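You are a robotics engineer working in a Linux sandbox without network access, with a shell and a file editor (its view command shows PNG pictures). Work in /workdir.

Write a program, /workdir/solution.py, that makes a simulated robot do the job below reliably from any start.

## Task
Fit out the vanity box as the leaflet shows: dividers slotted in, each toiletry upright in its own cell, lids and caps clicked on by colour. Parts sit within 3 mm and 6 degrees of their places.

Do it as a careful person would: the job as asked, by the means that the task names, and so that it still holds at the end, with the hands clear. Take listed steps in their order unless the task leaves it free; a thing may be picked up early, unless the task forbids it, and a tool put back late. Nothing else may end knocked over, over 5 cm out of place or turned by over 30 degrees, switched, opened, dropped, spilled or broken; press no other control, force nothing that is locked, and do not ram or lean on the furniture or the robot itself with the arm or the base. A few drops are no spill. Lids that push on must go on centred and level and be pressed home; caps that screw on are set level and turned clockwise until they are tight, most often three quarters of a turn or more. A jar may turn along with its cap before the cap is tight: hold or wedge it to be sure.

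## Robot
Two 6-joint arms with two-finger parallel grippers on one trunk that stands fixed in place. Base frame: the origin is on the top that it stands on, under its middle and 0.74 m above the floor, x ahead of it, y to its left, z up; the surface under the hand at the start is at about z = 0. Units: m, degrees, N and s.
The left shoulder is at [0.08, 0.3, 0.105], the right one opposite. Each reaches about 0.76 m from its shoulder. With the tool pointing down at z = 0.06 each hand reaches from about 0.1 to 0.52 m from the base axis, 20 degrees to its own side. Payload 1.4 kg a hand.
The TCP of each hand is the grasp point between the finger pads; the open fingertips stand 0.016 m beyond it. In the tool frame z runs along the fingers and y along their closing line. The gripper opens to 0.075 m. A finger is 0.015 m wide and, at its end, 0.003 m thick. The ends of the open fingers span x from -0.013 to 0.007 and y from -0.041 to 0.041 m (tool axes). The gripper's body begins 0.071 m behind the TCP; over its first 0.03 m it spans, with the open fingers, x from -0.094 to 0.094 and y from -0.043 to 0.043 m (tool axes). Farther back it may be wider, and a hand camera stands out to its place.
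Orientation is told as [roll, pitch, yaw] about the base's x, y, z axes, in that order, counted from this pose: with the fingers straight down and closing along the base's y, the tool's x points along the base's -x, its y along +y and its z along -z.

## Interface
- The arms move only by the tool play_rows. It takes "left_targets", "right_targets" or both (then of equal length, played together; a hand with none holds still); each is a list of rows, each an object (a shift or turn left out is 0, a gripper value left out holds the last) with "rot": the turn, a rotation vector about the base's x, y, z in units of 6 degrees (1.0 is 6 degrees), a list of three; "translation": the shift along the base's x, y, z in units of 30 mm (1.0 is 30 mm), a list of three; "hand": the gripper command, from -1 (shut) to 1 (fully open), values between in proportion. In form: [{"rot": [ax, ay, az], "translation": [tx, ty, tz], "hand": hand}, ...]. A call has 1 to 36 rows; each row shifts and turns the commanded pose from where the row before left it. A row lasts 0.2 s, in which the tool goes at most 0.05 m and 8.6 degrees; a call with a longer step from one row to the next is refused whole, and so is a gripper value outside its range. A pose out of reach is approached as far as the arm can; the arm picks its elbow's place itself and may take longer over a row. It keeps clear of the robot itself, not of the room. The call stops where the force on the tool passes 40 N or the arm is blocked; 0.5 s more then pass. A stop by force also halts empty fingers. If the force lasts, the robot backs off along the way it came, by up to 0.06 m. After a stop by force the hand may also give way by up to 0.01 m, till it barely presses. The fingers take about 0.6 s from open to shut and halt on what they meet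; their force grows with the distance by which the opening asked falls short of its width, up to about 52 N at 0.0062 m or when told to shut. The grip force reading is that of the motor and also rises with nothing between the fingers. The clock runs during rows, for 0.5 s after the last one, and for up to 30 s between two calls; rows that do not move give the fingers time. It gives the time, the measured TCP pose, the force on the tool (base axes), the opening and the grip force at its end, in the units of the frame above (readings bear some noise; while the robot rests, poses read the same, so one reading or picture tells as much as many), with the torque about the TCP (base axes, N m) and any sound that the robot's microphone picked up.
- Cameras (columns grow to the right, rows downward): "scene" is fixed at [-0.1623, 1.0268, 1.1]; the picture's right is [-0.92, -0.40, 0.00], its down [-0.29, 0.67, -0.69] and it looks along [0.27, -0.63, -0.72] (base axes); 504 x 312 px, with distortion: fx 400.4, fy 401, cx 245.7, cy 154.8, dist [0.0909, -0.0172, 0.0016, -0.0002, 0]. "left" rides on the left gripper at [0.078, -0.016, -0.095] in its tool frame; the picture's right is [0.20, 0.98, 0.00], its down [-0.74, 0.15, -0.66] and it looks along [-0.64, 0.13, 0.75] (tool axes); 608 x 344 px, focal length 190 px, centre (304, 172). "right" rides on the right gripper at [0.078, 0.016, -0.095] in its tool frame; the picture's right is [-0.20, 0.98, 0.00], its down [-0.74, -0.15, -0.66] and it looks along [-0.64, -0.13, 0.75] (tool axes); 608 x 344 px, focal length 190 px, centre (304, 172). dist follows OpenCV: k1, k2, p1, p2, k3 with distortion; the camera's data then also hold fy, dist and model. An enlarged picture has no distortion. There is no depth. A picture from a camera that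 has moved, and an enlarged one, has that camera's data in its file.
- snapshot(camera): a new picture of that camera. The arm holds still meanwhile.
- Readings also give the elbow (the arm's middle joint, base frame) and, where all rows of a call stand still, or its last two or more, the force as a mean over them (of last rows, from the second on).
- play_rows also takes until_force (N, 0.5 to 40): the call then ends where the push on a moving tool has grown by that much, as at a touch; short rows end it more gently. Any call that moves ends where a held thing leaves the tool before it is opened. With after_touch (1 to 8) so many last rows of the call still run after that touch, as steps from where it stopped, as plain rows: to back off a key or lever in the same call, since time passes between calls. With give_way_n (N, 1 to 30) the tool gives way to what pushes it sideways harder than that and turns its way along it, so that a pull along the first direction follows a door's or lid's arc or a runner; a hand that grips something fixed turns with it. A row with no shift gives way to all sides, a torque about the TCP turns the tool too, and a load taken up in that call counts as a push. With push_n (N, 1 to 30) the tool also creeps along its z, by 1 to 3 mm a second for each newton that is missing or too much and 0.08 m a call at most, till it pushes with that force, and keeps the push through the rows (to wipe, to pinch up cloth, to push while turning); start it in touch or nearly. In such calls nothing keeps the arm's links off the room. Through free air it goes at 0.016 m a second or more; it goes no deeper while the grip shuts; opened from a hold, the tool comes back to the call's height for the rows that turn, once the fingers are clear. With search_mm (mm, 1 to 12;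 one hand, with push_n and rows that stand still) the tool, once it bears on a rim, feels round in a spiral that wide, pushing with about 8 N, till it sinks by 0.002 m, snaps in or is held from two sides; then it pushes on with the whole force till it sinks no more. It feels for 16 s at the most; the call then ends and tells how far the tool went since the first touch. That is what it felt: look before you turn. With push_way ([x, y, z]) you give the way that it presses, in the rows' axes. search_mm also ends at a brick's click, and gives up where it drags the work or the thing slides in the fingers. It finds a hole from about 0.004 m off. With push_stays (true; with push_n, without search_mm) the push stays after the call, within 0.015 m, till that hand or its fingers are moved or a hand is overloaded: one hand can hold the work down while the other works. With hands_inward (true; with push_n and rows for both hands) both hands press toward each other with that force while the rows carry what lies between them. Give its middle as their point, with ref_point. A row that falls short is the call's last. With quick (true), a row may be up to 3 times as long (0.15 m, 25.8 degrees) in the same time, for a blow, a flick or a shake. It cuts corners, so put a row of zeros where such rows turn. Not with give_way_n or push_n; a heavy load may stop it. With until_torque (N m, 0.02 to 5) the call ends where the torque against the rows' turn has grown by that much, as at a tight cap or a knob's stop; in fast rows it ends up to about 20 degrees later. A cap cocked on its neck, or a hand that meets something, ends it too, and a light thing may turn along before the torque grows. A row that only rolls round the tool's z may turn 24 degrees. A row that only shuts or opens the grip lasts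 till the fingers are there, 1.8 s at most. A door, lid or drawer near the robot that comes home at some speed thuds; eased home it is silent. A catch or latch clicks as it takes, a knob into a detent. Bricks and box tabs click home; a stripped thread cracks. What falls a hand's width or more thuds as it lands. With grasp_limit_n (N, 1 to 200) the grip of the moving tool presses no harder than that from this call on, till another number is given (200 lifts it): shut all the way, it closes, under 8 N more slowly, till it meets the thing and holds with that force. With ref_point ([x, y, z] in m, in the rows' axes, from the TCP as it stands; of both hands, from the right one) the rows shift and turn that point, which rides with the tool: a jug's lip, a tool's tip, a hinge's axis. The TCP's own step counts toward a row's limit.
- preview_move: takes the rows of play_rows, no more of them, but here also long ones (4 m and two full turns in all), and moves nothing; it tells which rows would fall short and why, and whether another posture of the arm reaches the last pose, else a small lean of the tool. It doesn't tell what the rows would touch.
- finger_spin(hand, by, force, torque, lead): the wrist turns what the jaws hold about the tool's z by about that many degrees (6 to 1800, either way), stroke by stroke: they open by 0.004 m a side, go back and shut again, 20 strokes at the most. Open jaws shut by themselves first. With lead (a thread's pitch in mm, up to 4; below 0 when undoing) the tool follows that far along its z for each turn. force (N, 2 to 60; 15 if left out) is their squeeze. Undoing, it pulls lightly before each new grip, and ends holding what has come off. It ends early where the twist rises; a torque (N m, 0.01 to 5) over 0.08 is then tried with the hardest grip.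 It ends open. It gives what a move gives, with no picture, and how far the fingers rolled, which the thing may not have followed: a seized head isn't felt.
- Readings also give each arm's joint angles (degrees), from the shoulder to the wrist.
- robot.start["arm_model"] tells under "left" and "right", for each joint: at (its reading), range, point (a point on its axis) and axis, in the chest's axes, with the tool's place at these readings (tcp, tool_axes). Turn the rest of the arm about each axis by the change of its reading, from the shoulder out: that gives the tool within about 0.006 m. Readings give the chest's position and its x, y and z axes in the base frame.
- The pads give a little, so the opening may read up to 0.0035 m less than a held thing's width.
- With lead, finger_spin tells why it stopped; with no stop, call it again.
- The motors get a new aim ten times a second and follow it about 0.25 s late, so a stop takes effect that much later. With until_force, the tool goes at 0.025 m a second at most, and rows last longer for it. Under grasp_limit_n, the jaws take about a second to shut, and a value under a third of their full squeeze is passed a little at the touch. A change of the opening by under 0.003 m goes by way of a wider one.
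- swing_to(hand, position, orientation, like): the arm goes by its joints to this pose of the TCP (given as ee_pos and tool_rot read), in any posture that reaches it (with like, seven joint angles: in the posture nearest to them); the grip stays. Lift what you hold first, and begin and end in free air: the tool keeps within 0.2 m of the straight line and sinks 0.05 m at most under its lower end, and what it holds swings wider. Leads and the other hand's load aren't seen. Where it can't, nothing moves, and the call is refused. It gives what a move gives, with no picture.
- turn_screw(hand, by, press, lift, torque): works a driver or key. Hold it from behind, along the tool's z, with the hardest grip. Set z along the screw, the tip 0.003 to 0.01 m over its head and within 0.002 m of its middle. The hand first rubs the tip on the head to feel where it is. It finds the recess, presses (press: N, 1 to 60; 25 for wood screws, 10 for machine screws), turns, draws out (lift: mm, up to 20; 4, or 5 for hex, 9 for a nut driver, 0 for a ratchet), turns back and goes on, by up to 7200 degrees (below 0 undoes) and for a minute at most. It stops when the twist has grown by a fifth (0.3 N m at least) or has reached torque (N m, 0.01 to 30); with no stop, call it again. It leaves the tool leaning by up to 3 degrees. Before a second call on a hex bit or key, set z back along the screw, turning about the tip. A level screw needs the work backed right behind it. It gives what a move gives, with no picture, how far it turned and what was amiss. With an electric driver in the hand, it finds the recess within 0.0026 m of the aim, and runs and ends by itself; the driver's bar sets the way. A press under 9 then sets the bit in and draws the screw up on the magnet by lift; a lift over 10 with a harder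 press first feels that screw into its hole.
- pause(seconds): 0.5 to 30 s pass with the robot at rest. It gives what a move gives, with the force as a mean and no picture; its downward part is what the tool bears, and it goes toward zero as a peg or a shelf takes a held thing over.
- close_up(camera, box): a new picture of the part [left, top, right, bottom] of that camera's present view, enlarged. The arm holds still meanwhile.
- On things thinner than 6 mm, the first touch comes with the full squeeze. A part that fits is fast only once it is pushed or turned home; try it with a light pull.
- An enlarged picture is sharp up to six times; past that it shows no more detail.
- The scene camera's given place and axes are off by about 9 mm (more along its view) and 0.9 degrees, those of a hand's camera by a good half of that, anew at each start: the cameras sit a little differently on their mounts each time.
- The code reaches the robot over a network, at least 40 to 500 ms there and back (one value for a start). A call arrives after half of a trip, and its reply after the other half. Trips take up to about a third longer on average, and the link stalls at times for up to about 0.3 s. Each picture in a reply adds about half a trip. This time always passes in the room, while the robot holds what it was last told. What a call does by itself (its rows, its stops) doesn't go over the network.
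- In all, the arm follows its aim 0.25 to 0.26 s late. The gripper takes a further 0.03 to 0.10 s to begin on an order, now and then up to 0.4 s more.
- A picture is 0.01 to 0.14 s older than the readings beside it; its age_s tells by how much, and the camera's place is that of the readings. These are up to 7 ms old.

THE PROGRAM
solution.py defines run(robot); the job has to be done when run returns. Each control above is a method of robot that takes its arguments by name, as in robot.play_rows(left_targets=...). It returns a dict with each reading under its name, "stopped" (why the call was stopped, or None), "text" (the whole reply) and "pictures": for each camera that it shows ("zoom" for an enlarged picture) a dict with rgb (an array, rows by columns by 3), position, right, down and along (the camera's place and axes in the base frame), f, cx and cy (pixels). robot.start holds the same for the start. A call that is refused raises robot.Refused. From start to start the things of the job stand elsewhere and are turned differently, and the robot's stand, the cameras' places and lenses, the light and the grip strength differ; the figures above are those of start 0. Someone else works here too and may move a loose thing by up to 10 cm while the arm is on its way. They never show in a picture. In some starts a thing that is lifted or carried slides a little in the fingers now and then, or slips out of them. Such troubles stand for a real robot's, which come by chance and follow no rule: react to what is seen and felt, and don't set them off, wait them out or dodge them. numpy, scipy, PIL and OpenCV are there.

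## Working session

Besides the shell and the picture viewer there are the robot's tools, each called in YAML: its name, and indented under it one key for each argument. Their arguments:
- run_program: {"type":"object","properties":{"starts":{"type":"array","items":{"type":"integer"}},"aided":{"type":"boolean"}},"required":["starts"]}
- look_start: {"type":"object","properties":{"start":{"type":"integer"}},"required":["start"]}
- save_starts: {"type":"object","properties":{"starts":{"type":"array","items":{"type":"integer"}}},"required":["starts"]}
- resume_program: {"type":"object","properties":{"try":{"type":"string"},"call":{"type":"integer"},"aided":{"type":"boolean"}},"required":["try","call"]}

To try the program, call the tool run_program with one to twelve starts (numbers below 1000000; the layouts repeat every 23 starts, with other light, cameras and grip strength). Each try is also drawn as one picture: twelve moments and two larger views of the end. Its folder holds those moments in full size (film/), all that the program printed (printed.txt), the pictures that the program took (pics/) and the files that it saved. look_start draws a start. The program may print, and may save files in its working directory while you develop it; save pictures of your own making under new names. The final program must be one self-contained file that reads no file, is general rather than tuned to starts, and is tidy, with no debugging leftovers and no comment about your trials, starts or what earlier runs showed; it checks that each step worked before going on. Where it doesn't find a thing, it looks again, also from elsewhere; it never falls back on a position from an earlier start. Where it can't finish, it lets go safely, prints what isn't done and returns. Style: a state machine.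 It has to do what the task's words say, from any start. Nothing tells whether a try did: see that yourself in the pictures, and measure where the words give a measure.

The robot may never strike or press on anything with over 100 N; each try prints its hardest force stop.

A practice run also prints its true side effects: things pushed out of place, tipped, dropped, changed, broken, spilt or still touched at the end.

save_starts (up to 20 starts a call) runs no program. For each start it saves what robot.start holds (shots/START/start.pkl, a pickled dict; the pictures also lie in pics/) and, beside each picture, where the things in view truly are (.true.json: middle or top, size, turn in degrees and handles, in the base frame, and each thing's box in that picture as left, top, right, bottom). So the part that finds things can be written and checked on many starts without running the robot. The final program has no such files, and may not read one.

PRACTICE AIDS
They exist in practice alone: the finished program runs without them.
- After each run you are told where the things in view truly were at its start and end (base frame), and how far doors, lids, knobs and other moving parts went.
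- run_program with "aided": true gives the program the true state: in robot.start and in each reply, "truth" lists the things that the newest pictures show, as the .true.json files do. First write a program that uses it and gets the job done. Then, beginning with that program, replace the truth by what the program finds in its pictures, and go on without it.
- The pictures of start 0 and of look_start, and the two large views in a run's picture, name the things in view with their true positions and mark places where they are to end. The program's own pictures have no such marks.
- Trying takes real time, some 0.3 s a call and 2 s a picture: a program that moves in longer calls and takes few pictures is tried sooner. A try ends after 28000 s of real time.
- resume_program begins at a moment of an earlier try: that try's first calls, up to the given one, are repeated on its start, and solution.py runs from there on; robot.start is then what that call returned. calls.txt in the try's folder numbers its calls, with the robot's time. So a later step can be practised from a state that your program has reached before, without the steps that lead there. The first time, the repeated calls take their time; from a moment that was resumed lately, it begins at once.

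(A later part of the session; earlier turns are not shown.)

View /workdir/runs/024_start48/film.png

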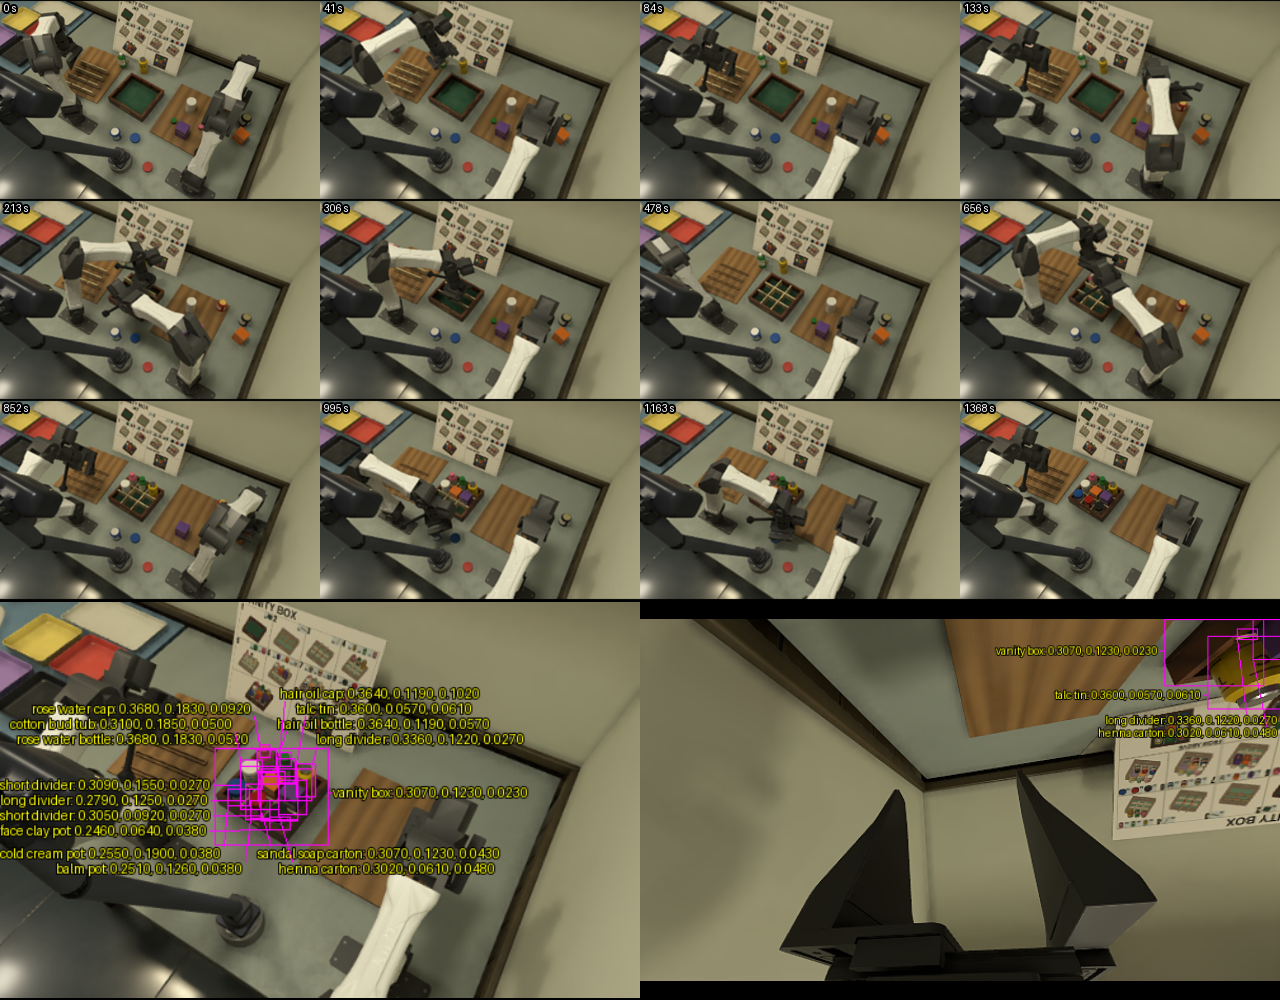

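```bash
cd /workdir
for n in 46 47; do echo == $n; grep -v drift runs/024_start$n/say.txt | grep -E "check|TROUBLE|final|seated|survey|lean" | cut -c1-170; done
```

```text
== 46
[47] == survey t=92
[88] survey []
[88] long divider left final [4.4 1.2 1.2] lean 8 [-2.  0. 32.]
[134] == check t=271
[139] check True [ 0.1 -0.1 -0.3 -0.1  0.2 -0.1] TRUE [ 0.5 -0.5 -0. ]
[139] long divider left final [4.4 1.2 1.2] lean 8 [-2.  0. 32.]
[170] TROUBLE it sticks in its slots
[208] == check t=366
[213] check True [0.  0.2 0.1 0.  0.  0.3] TRUE [ 0.5 -0.6 -0. ]
[213] short divider left final [4.6 1.3 1.4] lean 8 [-2.  0. 32.]
[259] == check t=437
[264] check True [-0.1 -0.1 -0.4  0.1  0.  -0. ] TRUE [ 0.4 -0.4 -0. ]
[264] short divider left final [4.6 1.2 1.4] lean 8 [-2.  0. 32.]
[308] == check t=508
[313] check True [-0.  -0.2 -0.  -0.2  0.1 -0.1] TRUE [ 0.6  0.3 -0. ]
[313] rose water bottle left final [4.4 0.8 1.4] lean 8 [-2.  0. 51.]
[346] == check t=563
[351] check True [-0.9  0.2  0.4  0.   0.2 -0. ] TRUE [ 0.9 -0.7 -0. ]
[351] hair oil bottle left final [3.9 0.7 1.1] lean 8 [-2.  0. 61.]
[382] == check t=615
[387] check True [-1.1 -0.3  0.1  0.   0.2 -0. ] TRUE [ 1.  0. -0.]
[387] talc tin left final [5.5 1.9 0.9] lean 35 [-6.  0. 65.]
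[420] == check t=676
[425] check True [ 0.1  0.2  0.  -0.1  0.1  0. ] TRUE [-0.9 -0.2 -0. ]
[425] hair oil cap right  [16.6  3.5  1.3] lean -125 [9. 0. 6.]
[431] hair oil cap left final [4.5 1.1 1.3] lean 0 [ 0.  0. 17.]
[469] seated 0.3 [-0.6  0.3  0.3 -0.2  0.1 -0. ]
[475] == check t=767
[480] check True [-0.7 -0.8 -0.   0.1  0.   0. ] TRUE [ 1.  0. -4.]
[480] rose water cap right final [9.3 4.  1.3] lean -45 [ 8.  0. 17.]
[532] seated 2.2 [-1.1  0.8  2.2  0.3  0.1 -0.2]
[538] == check t=854
[543] check True [-0.9 -1.1  0.1 -0.3  0.2 -0. ] TRUE [ 0.9  0.3 -4. ]
[548] cotton bud tub right  [14.7  3.3  1.1] lean -125 [ 9.  0. 49.]
[569] cotton bud tub left final [6.2 2.2 1.1] lean -35 [ 6.  0. 64.]
[574] cotton bud tub left final [6.2 2.2 1.1] lean -35 [ 6.  0. 64.]
[603] == check t=967
[608] check True [ 0.3  0.7 -0.1 -0.2  0.4  0. ] TRUE [-0.2 -1.7  0.5]
[608] sandal soap carton right final [5.4 0.9 1.5] lean 25 [-0. -5. 56.]
[644] == check t=1023
[649] check True [ 0.4 -0.  -0.3  0.1  0.1 -0.7] TRUE [ 0.  0. -0.]
[649] henna carton right final [5.  1.2 1.3] lean 25 [-0. -5. 66.]
[683] == check t=1093
[688] check True [-0.5 -1.1  0.1 -0.1  0.2 -0.9] TRUE [ 0.1  0.7 -0. ]
[688] cold cream pot right  [9.4 0.8 2.5] lean 0 [ 0.  0. 28.]
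[695] cold cream pot left final [10.2  0.7  2.5] lean 55 [-9.  0. 49.]
[700] cold cream pot left final [10.2  0.8  2.5] lean 55 [-9.  0. 49.]
[733] == check t=1189
[738] check True [ 0.5  0.8  0.1  0.6  0.1 -0. ] TRUE [ 0.9 -0.8  0.5]
[738] balm pot left final [6.5 1.  2.3] lean -8 [ 2.  0. 49.]
[745] TROUBLE the robot would not get there
[745] balm pot left final [7.8 1.  2.3] lean 35 [-6.  0. 48.]
[751] TROUBLE the robot would not get there
[754] balm pot left final [8.5 1.  2.3] lean -8 [ 2.  0. 49.]
[756] TROUBLE no clear way
[756] balm pot left final [9.  1.  2.3] lean -35 [ 6.  0. 52.]
[769] balm pot left final [9.  1.  2.3] lean -35 [ 6.  0. 52.]
[781] balm pot left final [9.  1.  2.3] lean -35 [ 6.  0. 52.]
[791] TROUBLE no clear way
[826] balm pot left final [9.4 1.  2.3] lean 35 [-6.  0. 48.]
[833] TROUBLE the robot would not get there
[833] face clay pot left final [7.6 0.8 2.5] lean 25 [-5.  0. 48.]
[864] == check t=1450
[869] check True [ 0.   0.2  0.3  0.2 -0.1 -0. ] TRUE [0.1 0.6 0.5]
[869] cold cream lid left final [6.2 2.4 1.7] lean 0 [ 0.  0. 18.]
[907] seated 1.6 [-0.3 -0.   1.6 -0.1 -0.1  0.1]
[914] == check t=1523
[919] check True [-0.5  0.   0.6 -0.2  0.1 -0. ] TRUE [ 0.9 -0.8 -1.8]
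[919] face clay lid left final [7.9 2.1 1.7] lean 35 [-6.  0. 18.]
[924] face clay lid left final [6.7 1.6 1.7] lean 25 [-5.  0. 19.]
[955] seated 0.4 [-0.3 -0.8  0.4  0.1  0.1 -0.1]
[961] == check t=1599
[966] check True [-0.9  0.2  0.7 -0.1  0.   0. ] TRUE [ 0.1 -0.4 -1.8]
== 47
[47] == survey t=82
[89] survey []
[89] long divider right final [7.3 2.4 1.2] lean 45 [-8.  0. 29.]
[91] TROUBLE there is no room for the hand
[91] long divider left final [9.  2.4 1.2] lean 8 [56.  0. 32.]
[130] == check t=242
[135] check True [ 0.4  0.3 -0.5  0.   0.3  0. ] TRUE [-0.5  0.5 -0. ]
[135] long divider left final [4.5 1.2 1.2] lean 8 [-2.  0. 32.]
[182] == check t=293
[187] check True [-0.4  0.2 -0.  -0.1 -0.2 -0. ] TRUE [-0.5  0.4 -0. ]
[187] short divider left final [4.6 1.2 1.4] lean 8 [-2.  0. 32.]
[232] == check t=341
[237] check True [-0.3  0.  -0.1  0.2  0.4 -0.1] TRUE [-0.5 -0.7 -0. ]
[237] short divider left final [4.7 1.2 1.4] lean 8 [-2.  0. 32.]
[281] == check t=394
[286] check True [-0.2 -0.1 -0.3  0.2  0.1  0.1] TRUE [-0.4 -0.4 -0. ]
[286] rose water bottle left final [4.4 0.7 1.5] lean 8 [-2.  0. 51.]
[319] == check t=440
[324] check True [-1.5  0.2  0.6  0.   0.2  0. ] TRUE [-1.  -1.3 -0. ]
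[324] hair oil bottle left final [4.1 0.7 1.2] lean 16 [-3.  0. 61.]
[339] TROUBLE stopped in row 12 (left hand): the held thing left the tool; the commanded pose is now the measured one
[349] hair oil bottle left  [16.2  3.   1.2] lean -110 [10.  0. 53.]
[369] hair oil bottle left final [7.5 2.6 1.2] lean -45 [ 8.  0. 65.]
[398] == check t=560
[403] check True [-0.6 -0.5  0.4 -0.   0.2 -0. ] TRUE [-1.  0. -0.]
[403] talc tin right final [3.8 0.8 1. ] lean -8 [ 2.  0. 67.]
[437] == check t=607
[442] check True [-0.7  0.1 -0.3 -0.   0.2 -0. ] TRUE [-0.9  0.3 -0. ]
[442] hair oil cap right final [4.8 1.1 1.4] lean 0 [ 0.  0. 17.]
[483] seated 0.3 [ 1.1 -0.4  0.3 -0.1 -0.2  0. ]
[489] == check t=660
[494] check True [-1.2 -0.1 -0.3 -0.   0.4 -0. ] TRUE [-1.  0. -4.]
[494] rose water cap right  [17.   3.3  1.3] lean 145 [-6.  0.  3.]
[508] rose water cap right final [5.2 1.1 1.3] lean 16 [-3.  0. 20.]
[537] seated 0.1 [-0.1  0.2  0.1  0.1 -0.1  0. ]
[543] == check t=755
[548] check True [-1.3 -0.4 -0.2  0.1 -0.2 -0. ] TRUE [-0.  -1.2 -4. ]
[548] cotton bud tub right final [4.3 0.9 1.2] lean 16 [-3.  0. 59.]
[580] == check t=796
[585] check True [-0.6  0.4  0.3 -0.   0.4  0. ] TRUE [-0.1 -0.3  0.5]
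[590] sandal soap carton right final [5.1 1.1 1.6] lean 25 [-0. -5. 56.]
[618] == check t=842
[623] check True [ 0.2 -0.2 -0.3 -0.   0.2 -0.2] TRUE [ 0.  0. -0.]
[623] henna carton right final [4.2 0.7 1.4] lean 8 [-0. -2. 67.]
[662] == check t=887
[667] check True [-0.9  0.7 -0.6  0.2 -0.   0.6] TRUE [-0.9 -0.7 -0. ]
[667] cold cream pot left final [6.2 0.9 2.5] lean 8 [-2.  0. 49.]
[701] == check t=944
[706] check True [-0.3  0.2  0.2 -0.   0.3  0. ] TRUE [-0.1 -0.4  0.5]
[706] balm pot right final [5.5 0.8 2.4] lean 0 [ 0.  0. 44.]
[739] == check t=995
[744] check True [-0.6 -0.4  0.4  0.   0.3 -0. ] TRUE [-0.  -0.1  0.5]
[744] face clay pot right final [6.6 1.2 2.5] lean 25 [-5.  0. 48.]
[782] == check t=1049
[787] check True [ 0.1 -0.8  0.4 -0.1 -0.1  0. ] TRUE [0.  1.2 0.5]
[787] cold cream lid left final [5.8 1.9 1.7] lean 8 [-2.  0. 18.]
[830] seated 1.5 [-0.1  0.3  1.5  0.3 -0.3 -0.3]
[837] == check t=1106
[842] check True [-0.9  0.3  0.7 -0.   0.6  0. ] TRUE [-0.1 -0.4 -1.8]
[842] balm lid right final [6.2 2.2 1.7] lean -8 [ 2.  0. 18.]
[844] TROUBLE there is no room for the hand
[844] balm lid right final [7.3 3.  1.7] lean -25 [ 5.  0. 17.]
[844] TROUBLE there is no room for the hand
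[844] balm lid left final [7.6 3.1 1.7] lean -25 [ 5.  0. 17.]
[849] TROUBLE no place to look from
[887] balm lid left final [8.2 3.4 1.7] lean 35 [-6.  0. 18.]
[894] TROUBLE the robot would not get there
[897] balm lid left final [9.1 3.8 1.7] lean 45 [-8.  0. 18.]
[899] TROUBLE there is no room for the hand
[899] balm lid right final [9.7 5.2 1.7] lean -35 [ 6.  0. 17.]
[901] TROUBLE there is no room for the hand
[901] balm lid left final [10.4  5.6  1.7] lean 35 [-6.  0. 18.]
[911] TROUBLE the robot would not get there
[915] face clay lid right final [5.3 1.6 1.7] lean 0 [ 0.  0. 17.]
[948] seated 1.6 [ 0.5 -0.1  1.6 -0.3  0.1 -0.2]
[954] == check t=1282
[959] check True [ 0.1 -0.4  0.6  0.1  0.1 -0. ] TRUE [ 0.   1.2 -1.8]
```

```bash
cd /workdir && cat src/l_grasps.py src/m_rig.py
```

```text
# ---------------------------------------------------------------- grips, and routes from grip to grip

PAD = 11 * MM       # the middle of the contact lies this far beyond the TCP
PLAY = 2.5 * MM     # the least that each finger stands off a part before and after a grip
LEANS = (0, 8, 16, 25, 35, 45, 55, 70, 90, 110, 125, 135, 145, 160)


@lru_cache(maxsize=None)
def grips_of(part):
    """The ways to hold a part: the hand's poses in the part's frame, the widths, and what each way costs."""
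    low, high = part.band
    heights = [h for h in high - np.array((2.5, 4, 5.5, 7, 10, 13) if part.kind == "cover" else (4, 8, 13, 20, 30)) if h > low + 3]
    sides, offsets = (0, 90) if part.kind == "carton" else (0,), (0, 14, 45, 58, 70) if part.kind == "divider" else (0,)
    line = np.arange(low, high)[:, None] * MM * EZ
    balls, radii = hand_balls("left", 0)
    grips = []
    for side, lean, x, h in itertools.product(sides, np.unique([LEANS, np.negative(LEANS)]), np.unique([offsets, np.negative(offsets)]), heights):
        R = spin(2, side * DEG) @ spin(1, -lean * DEG) @ DOWN
        grip = pose(np.array([x, 0, h]) * MM - PAD * R[:, 2], R)
        across, _, along = apply(inv(grip), line + x * MM * EX).T / MM
        contact = np.sum((np.abs(along - 2) < 14) & (across < 7) & (across > -17 + 0.8 * along))
        tips = apply(grip, FINGERTIP)[:, 2].min()
        if part.kind == "cover" and abs(lean) < 60 and tips < 0.8 * MM:
            continue
        if contact >= 6 and (part.shape.distance(apply(grip, balls[radii > 0])) - radii[radii > 0]).min() > 5 * MM:
            grips.append((grip, np.abs(R[:, 1]) @ part.size, 14 / contact + abs(x) / 30 + (min(abs(lean), 60) / 40) ** 2))
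    return tuple(map(np.array, zip(*grips)))


def turns_of(part):
    """The turns about its own axis that leave a part the same."""
    return pose(R=spin(2, np.arange(0, 360, 12 if part.round else 180) * DEG))


def way_out(hand):
    """Upward, but within the plane of the fingers."""
    return unit(EZ - hand[..., :3, 1] * hand[..., 2:3, 1])


def hand_gap(arm, hands, width, obstacles):
    """How far the hand stays from the obstacles at its poses and on the way out from them."""
    centres, radii = hand_balls(arm.side, round(width / MM))
    return np.min([gaps(apply(shifted(hands, up * way_out(hands)), centres), radii, obstacles) for up in (0, 0.02, 0.045)], 0)


class Stop:
    """A pose of a part at which a hand may take it or leave it, and what that costs each arm with each grip."""

    def __init__(self, part, T, room, arms, grips):
        self.poses, lift = T @ turns_of(part), room.lift_for(part, T)
        self.costs = np.full((len(arms), len(grips[0]), len(self.poses)), np.inf)
        hands = self.poses @ grips[0][:, None]
        ground = [] if part.kind == "cover" and abs(T[2, 2]) > 0.5 else room.boards
        others = room.obstacles(part, part.host, *room.boards)
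        wanted = (hands[..., 2, 2] < -0.42) & (np.abs(hands[..., 2, 1]) < 0.45)
        for (a, arm), width in itertools.product(enumerate(arms), np.unique(grips[1])):
            g, t = np.nonzero(wanted & (grips[1] == width)[:, None])
            ends = shifted(hands[g, t], np.array([-3 * MM, lift])[:, None, None] * way_out(hands[g, t]))
            spare = arm.room(arm.posture_for(ends)).min(0)
            g, t, spare = (x[spare > 1.5 * DEG] for x in (g, t, spare))
            if len(g):
                postures, opening = arm.posture_for(hands[g, t]), width + 2 * PLAY
                below = clearance(arm, postures, ground, opening)
                links = gaps(apply(arm.base, link_balls(arm.side, postures))[:, 3:], LINK_RADII[3:] + 8 * MM, others)
                beside = np.minimum(hand_gap(arm, hands[g, t], opening, others), links)
                cost = (grips[2][g] + 4 * DEG / spare + 2 * np.maximum(0, 1 - postures[:, 2] / (70 * DEG)) + 4 * hands[g, t, 2, 1] ** 2 + 0.5 * (1 + hands[g, t, 2, 2])
                        + 1.2 * MM / np.maximum(below, 1e-6) + 2.5 * MM / np.maximum(beside, 1e-6))
                for off in (twist_to(hands[g, t], tried) for who, tried in part.shunned if who is arm):
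                    cost += 3 * np.exp(-(norm(off[:, :3]) / 0.04) ** 2 - (norm(off[:, 3:]) / (25 * DEG)) ** 2)
                self.costs[a, g, t] = np.where((below > 0.9 * MM) & (beside > 0.8 * MM), cost, np.inf)
        self.cost = self.costs.min(2)


class Leg:
    """One carry of a part: which arm, which grip, and the part's poses at both ends."""

    def __init__(self, arms, grips, start, end, final):
        a, g = np.unravel_index((start.cost + end.cost).argmin(), start.cost.shape)
        self.arm, self.final, self.grip, self.width = arms[a], final, grips[0][g], grips[1][g]
        self.start, self.end = (stop.poses[stop.costs[a, g].argmin()] for stop in (start, end))


def free_places(part, room, arms):
    """Roomy places on the table or a board: some within easy reach of each arm, some of both."""
    (x0, y0), (x1, y1) = room.table
    points = np.array([(x, y, 0.0) for x in np.arange(x0 + 0.05, x1 - 0.05, 0.015) for y in np.arange(y0 + 0.06, y1 - 0.06, 0.015)])
    space = np.min([thing.distance(points + 0.011 * EZ) for thing in room.obstacles(part, *room.boards)], 0)
    for board in room.boards:
        edge = np.max(np.abs(apply(inv(board.T), points)[:, :2]) - board.shape.bounds[1][:2], 1)
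        points[edge < 0, 2] = BOARD_TOP * MM
        space = np.minimum(space, np.abs(edge) + 0.012)
    space = np.minimum(space, room.boards[0].distance(points + 0.011 * EZ))
    ease = np.array([-np.abs(norm(points - shoulder_axis(arm.side)) - 0.38) for arm in arms])
    places = []
    for merit in (*ease, ease.min(0)):
        merit = np.where(space > 0.6 * part.reach + 0.016, np.minimum(space, 0.085) + 0.35 * merit, -np.inf)
        for _ in range(3):
            best = points[merit.argmax()]
            if merit.max() > -np.inf and all(norm(best - place) > 0.04 for place in places):
                places.append(best)
            merit[norm(points - best) < 0.09] = -np.inf
    return places


def plan_leg(part, room, arms, direct=True):
    """The first carry of the cheapest route to a part's place, with up to two stops on the table for a new grip.

    If an arm holds the part already, the route begins with that grip. There is no carry if there is no route.
    """
    def link(a, b):
        return (a.cost + b.cost).min() + LEG_COST

    def stop_on(place, R, above=0.0):
        return Stop(part, grounded(part, place[None], R[None], place[2:] + above)[0], room, arms, grips)

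    grips, holder = grips_of(part), next((arm for arm in arms if arm.held), None)
    if holder:
        grips = [np.concatenate([each, [extra]]) for each, extra in zip(grips, (inv(holder.hold), holder.width + 2 * MM, 0))]
    start, end = (Stop(part, T, room, arms, grips) for T in (part.T, room.goal(part)))
    if holder:
        start.cost = np.full_like(start.cost, np.inf)
        start.cost[arms.index(holder), -1] = 0
    routes, least = [(link(start, end) if direct else np.inf, end)], start.cost.min() + end.cost.min() + 2 * LEG_COST
    if routes[0][0] > least + 3 and part.kind != "divider":
        upright = [spin(2, yaw * DEG) for yaw in ((0,) if part.round else (0, 45, 90, 135))]
        lying = [spin(2, yaw * DEG) @ spin(0, np.pi / 2) for yaw in range(0, 360, 45)]
        topples = part.kind == "cover" and part.T[2, 2] < -0.5 and part.size[2] > 0.6 * part.size[0]
        places, stops, others = free_places(part, room, arms), [], room.obstacles(part, *room.boards)
        for rests in (upright, lying):
            for R, place in itertools.product(rests, places):
                corners = apply(grounded(part, place[None], R[None], place[2:]), part.shape.corners)
                if gaps(corners, np.zeros(corners.shape[1]), others)[0] > 8 * MM:
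                    rest = stop_on(place, R)
                    stops.append((stop_on(place, R @ spin(0, 18 * DEG), MM) if topples and rests is lying else rest, rest))
            onward = [link(rest, end) for _, rest in stops]
            for (drop, rest), ahead in zip(stops, onward):
                ahead = min(ahead, *(link(rest, again) + more for (again, _), more in zip(stops, onward)))
                routes.append((link(start, drop) + (min(ahead, 30) if holder else ahead), drop))
            if min(cost for cost, _ in routes) < least + 9:
                break
    cost, first = min(routes, key=lambda route: route[0])
    if cost == np.inf:
        return None
    leg = Leg(arms, grips, start, first, first is end)
    leg.note = cost, start.cost.min(), end.cost.min()  # dev
    return leg


LEG_COST = 2.0


# ---------------------------------------------------------------- the two arms in the room

RESTS = np.array([(turn, -42, 112, 75, 90, 0) for turn in (0, -20, -40, -60)]) * DEG
TIPS = np.array([(0, -20, 12), (0, 20, 12), (0, 0, -15)]) * MM


def around(thing, margin):
    """Points that frame a thing with some room to spare."""
    return np.vstack([thing.corners + margin * way for way in np.r_[np.eye(3), -np.eye(3)]])


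class Rig:
    """Moves the arms clear of each other and of the room, and takes the pictures.

    An arm's lane is the space in which it is about to go down and up; the other arm does not stop there.
    """

    def __init__(self, link, room, rng):
        self.link, self.arms, self.room, self.rng = link, link.arms, room, rng
        self.lanes = {arm: [] for arm in self.arms}

    def other(self, arm):
        return self.arms[1 - self.arms.index(arm)]

    def other_body(self, arm, margin=0.0):
        other = self.other(arm)
        return other.body(other.posture, other.width, margin)

    def obstacles(self, arm):
        return self.room.obstacles(arm.held) + self.other_body(arm, 15 * MM)

    def go(self, arm, q, opening=None):
        """Goes to a posture, by another way if the robot will not take the first."""
        width = arm.width if opening is None else max(arm.width, opening)
        for detour in range(4):
            try:
                return arm.follow(*plan_path(arm, q, self.obstacles(arm), width, self.rng, detour), opening=opening)
            except OutOfBounds:
                if detour == 3:
                    raise

    def park(self, arm):
        self.lanes[arm] = []
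        room = np.minimum(room_for(arm, RESTS, self.room.obstacles() + self.lanes[self.other(arm)], arm.width), WANTED_GAP)
        away = np.abs(RESTS - arm.posture).max(1)
        k = np.argmax(room + MM * (away < 6 * DEG))
        if away[k] > 6 * DEG:
            self.go(arm, RESTS[k])

    def go_somewhere(self, arm, choose):
        """Goes to a posture that choose gives, asking for another while there is no way to it."""
        for tries_left in range(3, -1, -1):
            choice = choose()
            try:
                self.go(arm, choice[0])
                return choice
            except Trouble:
                if not tries_left:
                    raise

    def viewpoint(self, arm, points, **wishes):
        obstacles = self.obstacles(arm) + self.lanes[self.other(arm)]
        return viewpoint(arm, points, obstacles, self.room.things() + self.other_body(arm), self.rng, **wishes)

    def face(self, points, arm=None, **wishes):
        """Brings a camera to where it sees the points: that of the given arm, or else the one that can see them better."""
        if arm is None:
            arm = min(self.arms, key=lambda each: self.viewpoint(each, points, **wishes)[1])
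            self.park(self.other(arm))
        self.go_somewhere(arm, lambda: self.viewpoint(arm, points, **wishes))
        return arm

    def scan(self, arm, cells, need, count):
        """Wide pictures of the cells that most need to be seen; need shrinks as they are."""
        arm.open_to(4 * MM)
        for _ in range(count):
            hiders = self.room.things() + self.other_body(arm)
            _, shown = self.go_somewhere(arm, lambda: lookout(arm, cells, need, self.obstacles(arm), hiders, self.rng))
            need *= 1 - 0.7 * shown
            yield arm.look()

    def hover(self, arm, hand, height, width):
        """Goes to the lowest place with room to spare, at least so high over a pose of the hand."""
        postures = rise(arm, arm.posture_for(hand), height + 0.06, EZ if arm.held else way_out(hand))
        self.lanes[arm] = [thing for q in postures[::4] for thing in arm.body(q, width, 15 * MM)]
        self.park(self.other(arm))
        postures = postures[min(int(np.ceil(height / 0.01)), len(postures) - 1):]
        room = np.minimum(room_for(arm, postures, self.obstacles(arm), width), 12 * MM)
        if room.max() < 0:
            raise Trouble("there is no room for the hand")
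        self.go(arm, postures[room.argmax()], None if arm.held else width)

    def descend(self, arm, hand, down_to=0.0, insist=True):
        """Comes straight down toward a pose of the hand, aiming so far short of it; tells how far above that aim it ends.

        Friction may halt the arm early, so it insists once where that is near.
        """
        way = EZ if arm.held else way_out(hand)
        aim = shifted(hand, down_to * way)
        q = arm.posture_for(aim)
        if arm.room(q) < -1.5 * DEG:
            raise OutOfBounds("a pose is out of reach")
        arm.follow(rise(arm, q, (arm.hand - aim)[:3, 3] @ way - 2 * MM, way)[::-1], 0.3)
        short = (arm.hand - aim)[:3, 3] @ way
        return self.descend(arm, hand, down_to, False) if insist and 3 * MM < short < 12 * MM else short

    def withdraw(self, arm, height):
        arm.follow(rise(arm, arm.posture, max(height, 0.01) + 0.005, EZ if arm.held else way_out(arm.hand)), 0.35)

    def back_off(self, arm, height):
        """Withdraws as far as the robot will."""
        for share in (1, 0.5, 0.2):
            with suppress(OutOfBounds):
                return self.withdraw(arm, share * height)

    def opening_for(self, arm, hand, width, *without):
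        """How wide the fingers may open round a part at a pose of the hand."""
        others = self.room.obstacles(*without, *self.room.boards)
        openings = np.minimum(width + 2 * np.r_[PLAY, 4 * MM, 6 * MM, 9 * MM], WIDEST)
        room = [min(hand_gap(arm, hand[None], each, others)[0], (each - width) / 2) for each in openings]
        return openings[np.argmax(room)]

    def watch_box(self, arm):
        """A picture of the box from where the hand is; the box and what is in it are put where they show from here."""
        shot = arm.look(self.room.box.corners)
        camera = shot.T
        if arm.held:
            shot.riders = shot.riders + [arm.held.at(inv(camera) @ arm.held.T)]
        if not self.room.register(shot, arm.held):
            raise BoxLost("the box is not where it was")
        self.room.move_box(camera @ inv(shot.T) @ self.room.box.T, arm.held)
        shot.place()
        return shot

    def call_witness(self, arm, points, facing, elevation):
        """Brings the other hand's camera to where it sees some points from the side; None if it cannot get there."""
        witness = self.other(arm)
        if witness.width > 8 * MM:
            witness.open_to(4 * MM)
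        try:
            return self.face(points, witness, distance=0.23, elevation=elevation, facing=facing)
        except Trouble:
            return None

    def testimony(self, witness, points=None):
        """A witness's picture, placed by how the box shows in it and enlarged round any points; none if the box does not."""
        shot = witness and witness.look(self.room.box.corners)
        if not shot or not self.room.register(shot):
            return []
        if points is not None:
            camera, shot = shot.T, witness.look(points)
            shot.T = camera
        return [shot]

    def watch_held(self, arm, shots, error, beside=None):
        """Finds how the held part sits in the fingers: at first up to so many mm off from where it was thought to, then farther.

        beside maps other things that are to be found along with it to the firmness of their poses.
        """
        part, others, tried = arm.held, {**(beside or {}), **dict.fromkeys(shots[1:], REGISTERED)}, []
        before = {mover: mover.T for mover in [part, *others]}
        pad = apply(arm.hand, PAD * EZ)
        for error, swing in ((error, 0), (8, 0), (16, 0), (10, -20), (10, 20)):
            for mover, T in before.items():
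                mover.T = T
            part.T = turned(part.T, swing * DEG * arm.hand[:3, 1], pad)
            lever = np.eye(6)
            lever[:3, 3:] = np.cross(np.eye(3), pad - part.T[:3, 3]).T
            firm = lever.T @ firmness((error, 0.4, error), (0.7, 2 * error, 0.7), arm.hand) @ lever
            fit = Fit(shots, self.room.things(), {part: firm, **others}, (), stages_for(shots[0], part, error))
            say("held", [f"{fit.share[p]:.2f}/{fit.length[p]:.0f}" for p in fit.share], (twist_to(arm.hold, inv(arm.hand) @ part.T) * U6).round(1))  # dev
            tried.append((min(fit.share.values()) - 0.04 * bool(tried), {mover: mover.T for mover in before}))
            if tried[-1][0] > 0.55:
                break
        share, poses = max([(0.3, before)] + tried, key=lambda each: each[0])
        for mover, T in poses.items():
            mover.T = T
        if poses is before:
            raise Trouble("the part does not show in the fingers")
        arm.hold = inv(arm.hand) @ part.T
```

```bash
cd /workdir && cat src/i_paths.py src/f_kinematics.py
```

```text
# ---------------------------------------------------------------- clearance, paths and places to look from

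FAR = 0.05


def segment_distance(points, a, b):
    along = np.clip(np.sum((points - a) * (b - a), -1) / np.sum((b - a) ** 2, -1), 0, 1)
    return norm(points - a - along[..., None] * (b - a))


def gaps(centres, radii, obstacles):
    """For sets of balls (sets, balls, 3): how far each set stays from the obstacles, up to FAR."""
    least = np.full(len(centres), FAR)
    flat, sizes = centres.reshape(-1, 3), np.tile(radii, len(centres))
    if not len(flat):
        return least
    low, high = flat.min(0) - radii.max() - FAR, flat.max(0) + radii.max() + FAR
    for thing in obstacles:
        corners = thing.corners
        bottom, top = corners.min(0), corners.max(0)
        if (bottom < high).all() and (top > low).all():
            near = np.flatnonzero(flat[:, 2] - sizes < top[2] + FAR / 2)
            near = near[(np.abs(flat[near] - (bottom + top) / 2) - sizes[near, None] < (top - bottom + FAR) / 2).all(1)]
            if len(near):
                np.minimum.at(least, near // len(radii), thing.distance(flat[near]) - sizes[near])
    return least


def clearance(arm, postures, obstacles, width, thinning=1):
    """How far the arm stays from the obstacles, the table and itself in each posture, up to FAR.

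    The links and the bulk of the hand count as larger than they are, the fingers do not.
    """
    centres, radii = hand_balls(arm.side, round(width / MM))
    keep = (radii > 0) | (np.arange(len(radii)) // 2 % thinning == 0)
    hand = apply(arm.hand_at(postures), centres[keep])
    links = apply(arm.base, link_balls(arm.side, postures))
    balls, sizes = np.concatenate([hand, links[:, 3:]], 1), np.r_[radii[keep], LINK_RADII[3:] + 4 * MM]
    return np.min([gaps(balls, sizes, obstacles), (balls[..., 2] - sizes).min(1), own_clearance(arm, postures, width)], 0)


def own_clearance(arm, postures, width):
    """How far the hand stays from where the robot, going by its motors, takes it to meet its own arm."""
    (centres, radii), motors = hand_balls(arm.side, round(width / MM)), arm.motors_for(postures)
    keep = (radii > 0) | (np.arange(len(radii)) % 13 < 2)
    hand, links = apply(forward(arm.side, motors), centres[keep]), link_balls(arm.side, motors)
    upper = (segment_distance(hand, links[:, :1], links[:, 6:7]) - radii[keep]).min(1) - 0.054
    return np.minimum(upper, segment_distance(hand[:, -1], links[:, 7], links[:, 12]) - 0.045)


def load_clearance(thing, poses, obstacles):
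    """How far a thing stays from the obstacles and the table at each pose."""
    points = apply(poses, np.vstack([thing.shape.skin[0][:110], thing.shape.corners[::1 + len(thing.shape.corners) // 50]]))
    return np.minimum(gaps(points, np.zeros(points.shape[1]), obstacles), points[..., 2].min(1))


def room_for(arm, postures, obstacles, width):
    """The clearance of the arm and of what it holds."""
    least = clearance(arm, postures, obstacles, width, 3)
    if arm.held:
        least = np.minimum(least, load_clearance(arm.held, arm.hand_at(postures) @ arm.hold, obstacles))
    return least


def rise(arm, q, height, way=EZ):
    """Postures 10 mm apart that take the hand straight up from q, leaning it outward only as far as the arm needs that."""
    T, postures = arm.hand_at(q), [q]
    wrist = apply(T, -TCP_FROM_WRIST) - shoulder_axis(arm.side)
    axis, lean = unit(np.cross(wrist, EZ)), 0.0
    for up in np.arange(0.01, height + 1e-6, 0.01):
        leans = lean + np.arange(0, 9, 1.0) * DEG
        options = arm.posture_for(pose(T[:3, 3] + up * way, np.array([rot(axis * a) for a in leans]) @ T[:3, :3]))
        good = np.flatnonzero(arm.room(options) > min(2 * DEG, arm.room(q)))
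        if not len(good):
            break
        lean = leans[good[0]]
        postures.append(options[good[0]])
    return np.array(postures)


def between(a, b):
    count = int(np.abs(b - a).max() / (3 * DEG)) + 1
    return a + (b - a) * np.arange(1, count + 1)[:, None] / count


def plan_path(arm, goal, obstacles, width, rng, detour=False):
    """Postures and speeds that take the arm to the goal: up, across in the clear, and down; a detour is a random way."""
    def free(postures):
        return room_for(arm, postures, obstacles, width)

    def ways_up(q):
        postures = rise(arm, q, 0.18)
        room = free(postures)
        hemmed = np.flatnonzero(room < min(room[0] - 2 * MM, 6 * MM))
        top = hemmed[0] if len(hemmed) else len(postures)
        clear = np.flatnonzero(room[:top] >= min(WANTED_GAP, room[:top].max()))
        return [postures[:k + 1] for k in sorted({min(clear[0] + more, clear[-1]) for more in (0, 4, 9, 18)})]

    def tucked(q):
        return np.r_[q[0], TUCKED[1:4], q[4:]]

    ups, downs = ways_up(arm.posture), ways_up(goal)
    tries = sorted(([up, [], down] for up in ups for down in downs), key=lambda way: len(way[0]) + len(way[2]))
    for up, down in ((ups[0], downs[0]), (ups[-1], downs[-1])):
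        a, b = up[-1], down[-1]
        tries += [[up, vias, down] for vias in ([tucked((a + b) / 2)], [tucked(a), tucked(b)], [tucked(a)], [tucked(b)])]
    if detour:
        tries = []
    for k in range(80):
        up, down = ups[rng.integers(len(ups))], downs[rng.integers(len(downs))]
        ends = [up[-1], down[-1]] if k % 2 else [(up[-1] + down[-1]) / 2]
        vias = [q + (tucked(q) - q) * rng.uniform() + rng.normal(0, [0.2, 0.2, 0.3, 0.4, 0.3, 0.5]) for q in ends]
        if arm.room(np.array(vias)).min() > 3 * DEG:
            tries.append([up, vias, down])
    best = None
    for up, vias, down in tries:
        keys = [up[-1], *vias, down[-1]]
        across = np.vstack([up[-1:]] + [between(a, b) for a, b in zip(keys, keys[1:])])
        room = free(across)
        gone = np.r_[0, np.cumsum(norm(np.diff(arm.hand_at(across)[:, :3, 3], axis=0)))]
        wanted = np.minimum(WANTED_GAP, np.minimum(room[0] + 0.15 * gone, room[-1] + 0.15 * (gone[-1] - gone)) - MM)
        lack = (wanted - room).max() + (arm.room(across).min() < min(0, arm.room(across[0])))
        if best is None or lack < best[0]:
            best = lack, up, across, down
        if lack <= 0:
            break
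    lack, up, across, down = best
    if lack > 0.6 * WANTED_GAP:
        raise Trouble("no clear way")
    speeds = np.r_[[0.45] * (len(up) - 1), [1.0 if lack <= 0 else 0.5] * (len(across) - 1), [0.45] * (len(down) - 1)]
    return np.vstack([up[1:], across[1:], down[-2::-1] if len(down) > 1 else down[:0]]), speeds


WANTED_GAP = 22 * MM
TUCKED = np.array([0, -45, 120, 55, 90, 0]) * DEG


def viewpoint(arm, points, obstacles, hiders, rng, distance=0.25, elevation=55, unlike=(), facing=()):
    """A posture from which the hand's camera sees the points, and what is amiss with it as a cost.

    unlike lists postures to differ from, facing the directions from which the points are best seen.
    """
    count, target = 8000, points.mean(0)
    rising = np.clip(rng.normal(elevation, 14, count), 12, 88) * DEG
    bearing = rng.uniform(-np.pi, np.pi, count)
    away = distance * np.exp(rng.normal(0, 0.25, count))
    sight = spin(2, bearing) @ spin(1, np.pi / 2 + rising) @ spin(2, rng.uniform(-np.pi, np.pi, count))
    R = sight @ spin(0, -rng.uniform(12, 32, count) * DEG) @ spin(1, rng.normal(0, 14, count) * DEG)
    cameras = pose(target - away[:, None] * sight[..., 2], R)
    postures = arm.posture_for(cameras @ inv(arm.mount))
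    good = arm.room(postures) > 5 * DEG
    postures, cameras = postures[good], cameras[good]
    X = np.einsum("nkj,nji->nki", points - cameras[:, None, :3, 3], cameras[:, :3, :3])
    framed = (np.abs(project(X, arm.focal, 0)) < arm.size / 2 - 8).all(-1)
    cost = (3 * (1 - framed.mean(1)) + np.abs(np.log(away[good] / distance)) + np.abs(rising[good] / DEG - elevation) / 40
            + 0.12 * norm(postures - arm.posture))
    if len(unlike):
        cost -= np.minimum(cdist(postures, np.array(unlike)).min(1), 1.5)
    if len(facing):
        cost += 2 * (1 - (unit(cameras[:, :3, 3] - target) @ np.transpose(facing)).max(1))
    order = []
    for batch in np.array_split(np.argsort(cost), 1 + len(cost) // 80):
        if len(order) < 25:
            order += list(batch[room_for(arm, postures[batch], obstacles, arm.width) > WANTED_GAP])
    order = np.array(order[:30], int)
    if not len(order):
        if distance > 0.9:
            raise Trouble("no place to look from")
        return viewpoint(arm, points, obstacles, hiders, rng, 1.25 * distance, max(25, elevation - 8), unlike, facing)
    for k in order:
        eye, hand = cameras[k, :3, 3], cameras[k] @ inv(arm.mount)
        depth = cast(hiders + hand_things(arm.side, hand, arm.width), eye, unit(points - eye))[1]
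        cost[k] += 3 * np.mean(framed[k] & (depth < norm(points - eye) - 8 * MM))
    return postures[order[cost[order].argmin()]], cost[order].min()


def lookout(arm, cells, need, obstacles, hiders, rng):
    """The posture that shows the most of the cells that need to be seen, and how well it shows each."""
    def quality(cameras):
        X = np.einsum("nkj,nji->nki", cells - cameras[:, None, :3, 3], cameras[:, :3, :3])
        uv, distance = project(X, arm.focal, arm.centre), norm(X)
        framed = ((uv > 10) & (uv < arm.size - 10)).all(-1)
        u, v = (np.clip(uv, 0, arm.size - 1) // 8).astype(int).transpose(2, 0, 1)
        return framed * open_sight[v, u] * np.minimum(1, 0.4 / distance) ** 2 * np.minimum(1, 1.3 * cameras[:, 2:3, 3] / distance)

    uv = np.stack(np.meshgrid(*(np.arange(4, n + 8, 8) for n in arm.size)), -1)
    rays = unit(np.dstack([(uv - arm.centre) / arm.focal, np.ones(uv.shape[:2])])) @ arm.mount[:3, :3].T
    hidden = cast(hand_things(arm.side, np.eye(4), arm.width), arm.mount[:3, 3], rays.reshape(-1, 3))[0] >= 0
    open_sight = 1 - cv2.dilate(np.uint8(hidden).reshape(uv.shape[:2]), np.ones((3, 3)))
    postures = rng.uniform([-100, -60, 30, 130, 45, -110], [100, 40, 150, 235, 135, 110], (3000, 6)) * DEG
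    postures[:, 3] -= postures[:, 1] + postures[:, 2]
    postures = postures[arm.room(postures) > 5 * DEG]
    postures = postures[room_for(arm, postures, obstacles, arm.width) > WANTED_GAP][:700]
    cameras = arm.hand_at(postures) @ arm.mount
    shown, effort = quality(cameras), 1 + 0.06 * norm(postures - arm.posture)
    best = np.argsort(-shown @ need / effort)[:40]
    for k in best:
        to = cells - cameras[k, :3, 3]
        shown[k] *= cast(hiders + [arm.limbs(postures[k])], cameras[k, :3, 3], unit(to))[1] > norm(to)
    k = best[(shown[best] @ need / effort[best]).argmax()]
    return postures[k], shown[k]
# ---------------------------------------------------------------- the arms' kinematics (radians)

UPPER_ARM, FOREARM, ELBOW_KINK, WRIST_LINK = 0.264, 0.2522, 13.76 * DEG, 0.074
TCP_FROM_WRIST = np.array([0.044, 0.0, 0.1653])
JOINT_LOW = np.array([-148, -88, 2, -88, 2, -118]) * DEG
JOINT_HIGH = np.array([173, 118, 175, 88, 178, 118]) * DEG
DOWN = np.diag([-1.0, 1.0, -1.0])


def shoulder_axis(side):
    return np.array([0.06, 0.3 * SIDES[side], 0.105])


def chain(side, q):
    """For joint angles (..., 6): a point on each joint's axis, the axes, and the tool's pose."""
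    s, q = SIDES[side], np.asarray(q, float)
    base = spin(2, -s * q[..., 0])
    upper, fore = base @ spin(1, q[..., 1]), base @ spin(1, q[..., 1] + q[..., 2] - ELBOW_KINK)
    link = base @ spin(1, q[..., 1:4].sum(-1))
    R = link @ spin(0, -s * (q[..., 4] - np.pi / 2)) @ spin(2, -s * q[..., 5])
    root = shoulder_axis(side) + 0 * base[..., 0]
    shoulder = root + 0.02 * base[..., 0]
    elbow = shoulder + UPPER_ARM * upper[..., 2]
    knuckle = elbow + FOREARM * fore[..., 2]
    wrist = knuckle + WRIST_LINK * link[..., 2]
    T = pose(wrist + R @ TCP_FROM_WRIST, R)
    axes = [-s * base[..., 2], base[..., 1], base[..., 1], base[..., 1], -s * link[..., 0], -s * R[..., 2]]
    return np.stack([root, shoulder, elbow, knuckle, wrist, wrist], -2), np.stack(axes, -2), T


def forward(side, q):
    return chain(side, q)[2]


def inverse(side, T):
    """Joint angles for tool poses (..., 4, 4); NaN where the arm is too short."""
    s, R = SIDES[side], T[..., :3, :3]
    wrist = T[..., :3, 3] - R @ TCP_FROM_WRIST - shoulder_axis(side)
    bearing = np.arctan2(wrist[..., 1], wrist[..., 0])
    local = spin(2, -bearing) @ R
    pitch = np.arctan2(local[..., 0, 2], local[..., 2, 2]) % (2 * np.pi)
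    roll = -np.arcsin(np.clip(local[..., 1, 2], -1, 1))
    rest = spin(0, -roll) @ spin(1, -pitch) @ local
    u = np.hypot(wrist[..., 0], wrist[..., 1]) - 0.02 - WRIST_LINK * np.sin(pitch)
    v = wrist[..., 2] - WRIST_LINK * np.cos(pitch)
    cos = (u * u + v * v - UPPER_ARM ** 2 - FOREARM ** 2) / (2 * UPPER_ARM * FOREARM)
    bend = np.arccos(np.where(np.abs(cos) <= 1, cos, np.nan))
    lift = np.arctan2(u, v) - np.arctan2(FOREARM * np.sin(bend), UPPER_ARM + FOREARM * np.cos(bend))
    return np.stack([-s * bearing, lift, bend + ELBOW_KINK, pitch - lift - bend - ELBOW_KINK,
                     np.pi / 2 - s * roll, -s * np.arctan2(rest[..., 1, 0], rest[..., 0, 0])], -1)


def joint_room(q):
    """How far the joints are from their ends, the elbow from straight and the wrist from the first axis.

    It is an angle, below zero where there is no such posture.
    """
    bend = q[..., 2] - ELBOW_KINK
    out = UPPER_ARM * np.sin(q[..., 1]) + FOREARM * np.sin(q[..., 1] + bend) + WRIST_LINK * np.sin(q[..., 1:4].sum(-1))
    ends = np.minimum(q - JOINT_LOW, JOINT_HIGH - q).min(-1)
    return np.nan_to_num(np.min([ends, bend - 20 * DEG, (out - 0.03) / 0.25], 0), nan=-1.0)


def jacobian(side, q):
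    """The tool's twist for a turn of each joint."""
    points, axes, T = chain(side, q)
    return np.c_[np.cross(axes, T[:3, 3] - points), axes].T


def weight_torques(side, q):
    """Roughly what the arm's own weight asks of each joint, in N m."""
    points, axes, T = chain(side, q)
    masses = [(1, 1.5, (points[..., 1, :] + points[..., 2, :]) / 2), (2, 1.0, (points[..., 2, :] + points[..., 3, :]) / 2),
              (3, 0.8, points[..., 4, :]), (5, 0.75, T[..., :3, 3] + T[..., :3, :3] @ [-0.04, 0, -0.09])]
    torque = np.zeros(np.shape(q))
    for last, mass, at in masses:
        lever = np.cross(at[..., None, :] - points, -9.81 * mass * EZ)
        torque[..., :last + 1] += np.sum(lever * axes, -1)[..., :last + 1]
    return torque


def tool_pose(p, yaw, tilt=0.0, roll=0.0):
    """The tool pointing down, leant by tilt toward the heading yaw; its camera is on the side it leans away from."""
    return pose(p, rot(yaw * EZ) @ rot(-tilt * EY) @ rot(roll * EX) @ DOWN)




LINK_RADII = np.array([42] + [36] * 5 + [42, 36] + [30] * 4 + [38, 36, 34, 34]) * MM


def link_balls(side, q):
    """Centres (..., 16, 3) of balls of LINK_RADII that cover the arm from the shoulder to the wrist."""
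    points, axes, _ = chain(side, q)
    shoulder, elbow, knuckle, wrist = (points[..., k, :] for k in (1, 2, 3, 4))
    bend = elbow + 0.06 * unit(np.cross(knuckle - elbow, axes[..., 2, :]))
    outward = SIDES[side] * axes[..., 4, :]
    balls = [shoulder + (elbow - shoulder) * k / 6 for k in range(7)] + [bend + (knuckle - bend) * k / 5 for k in range(6)]
    return np.stack(balls + [wrist, wrist + 0.04 * outward, wrist + 0.07 * outward], -2)
```

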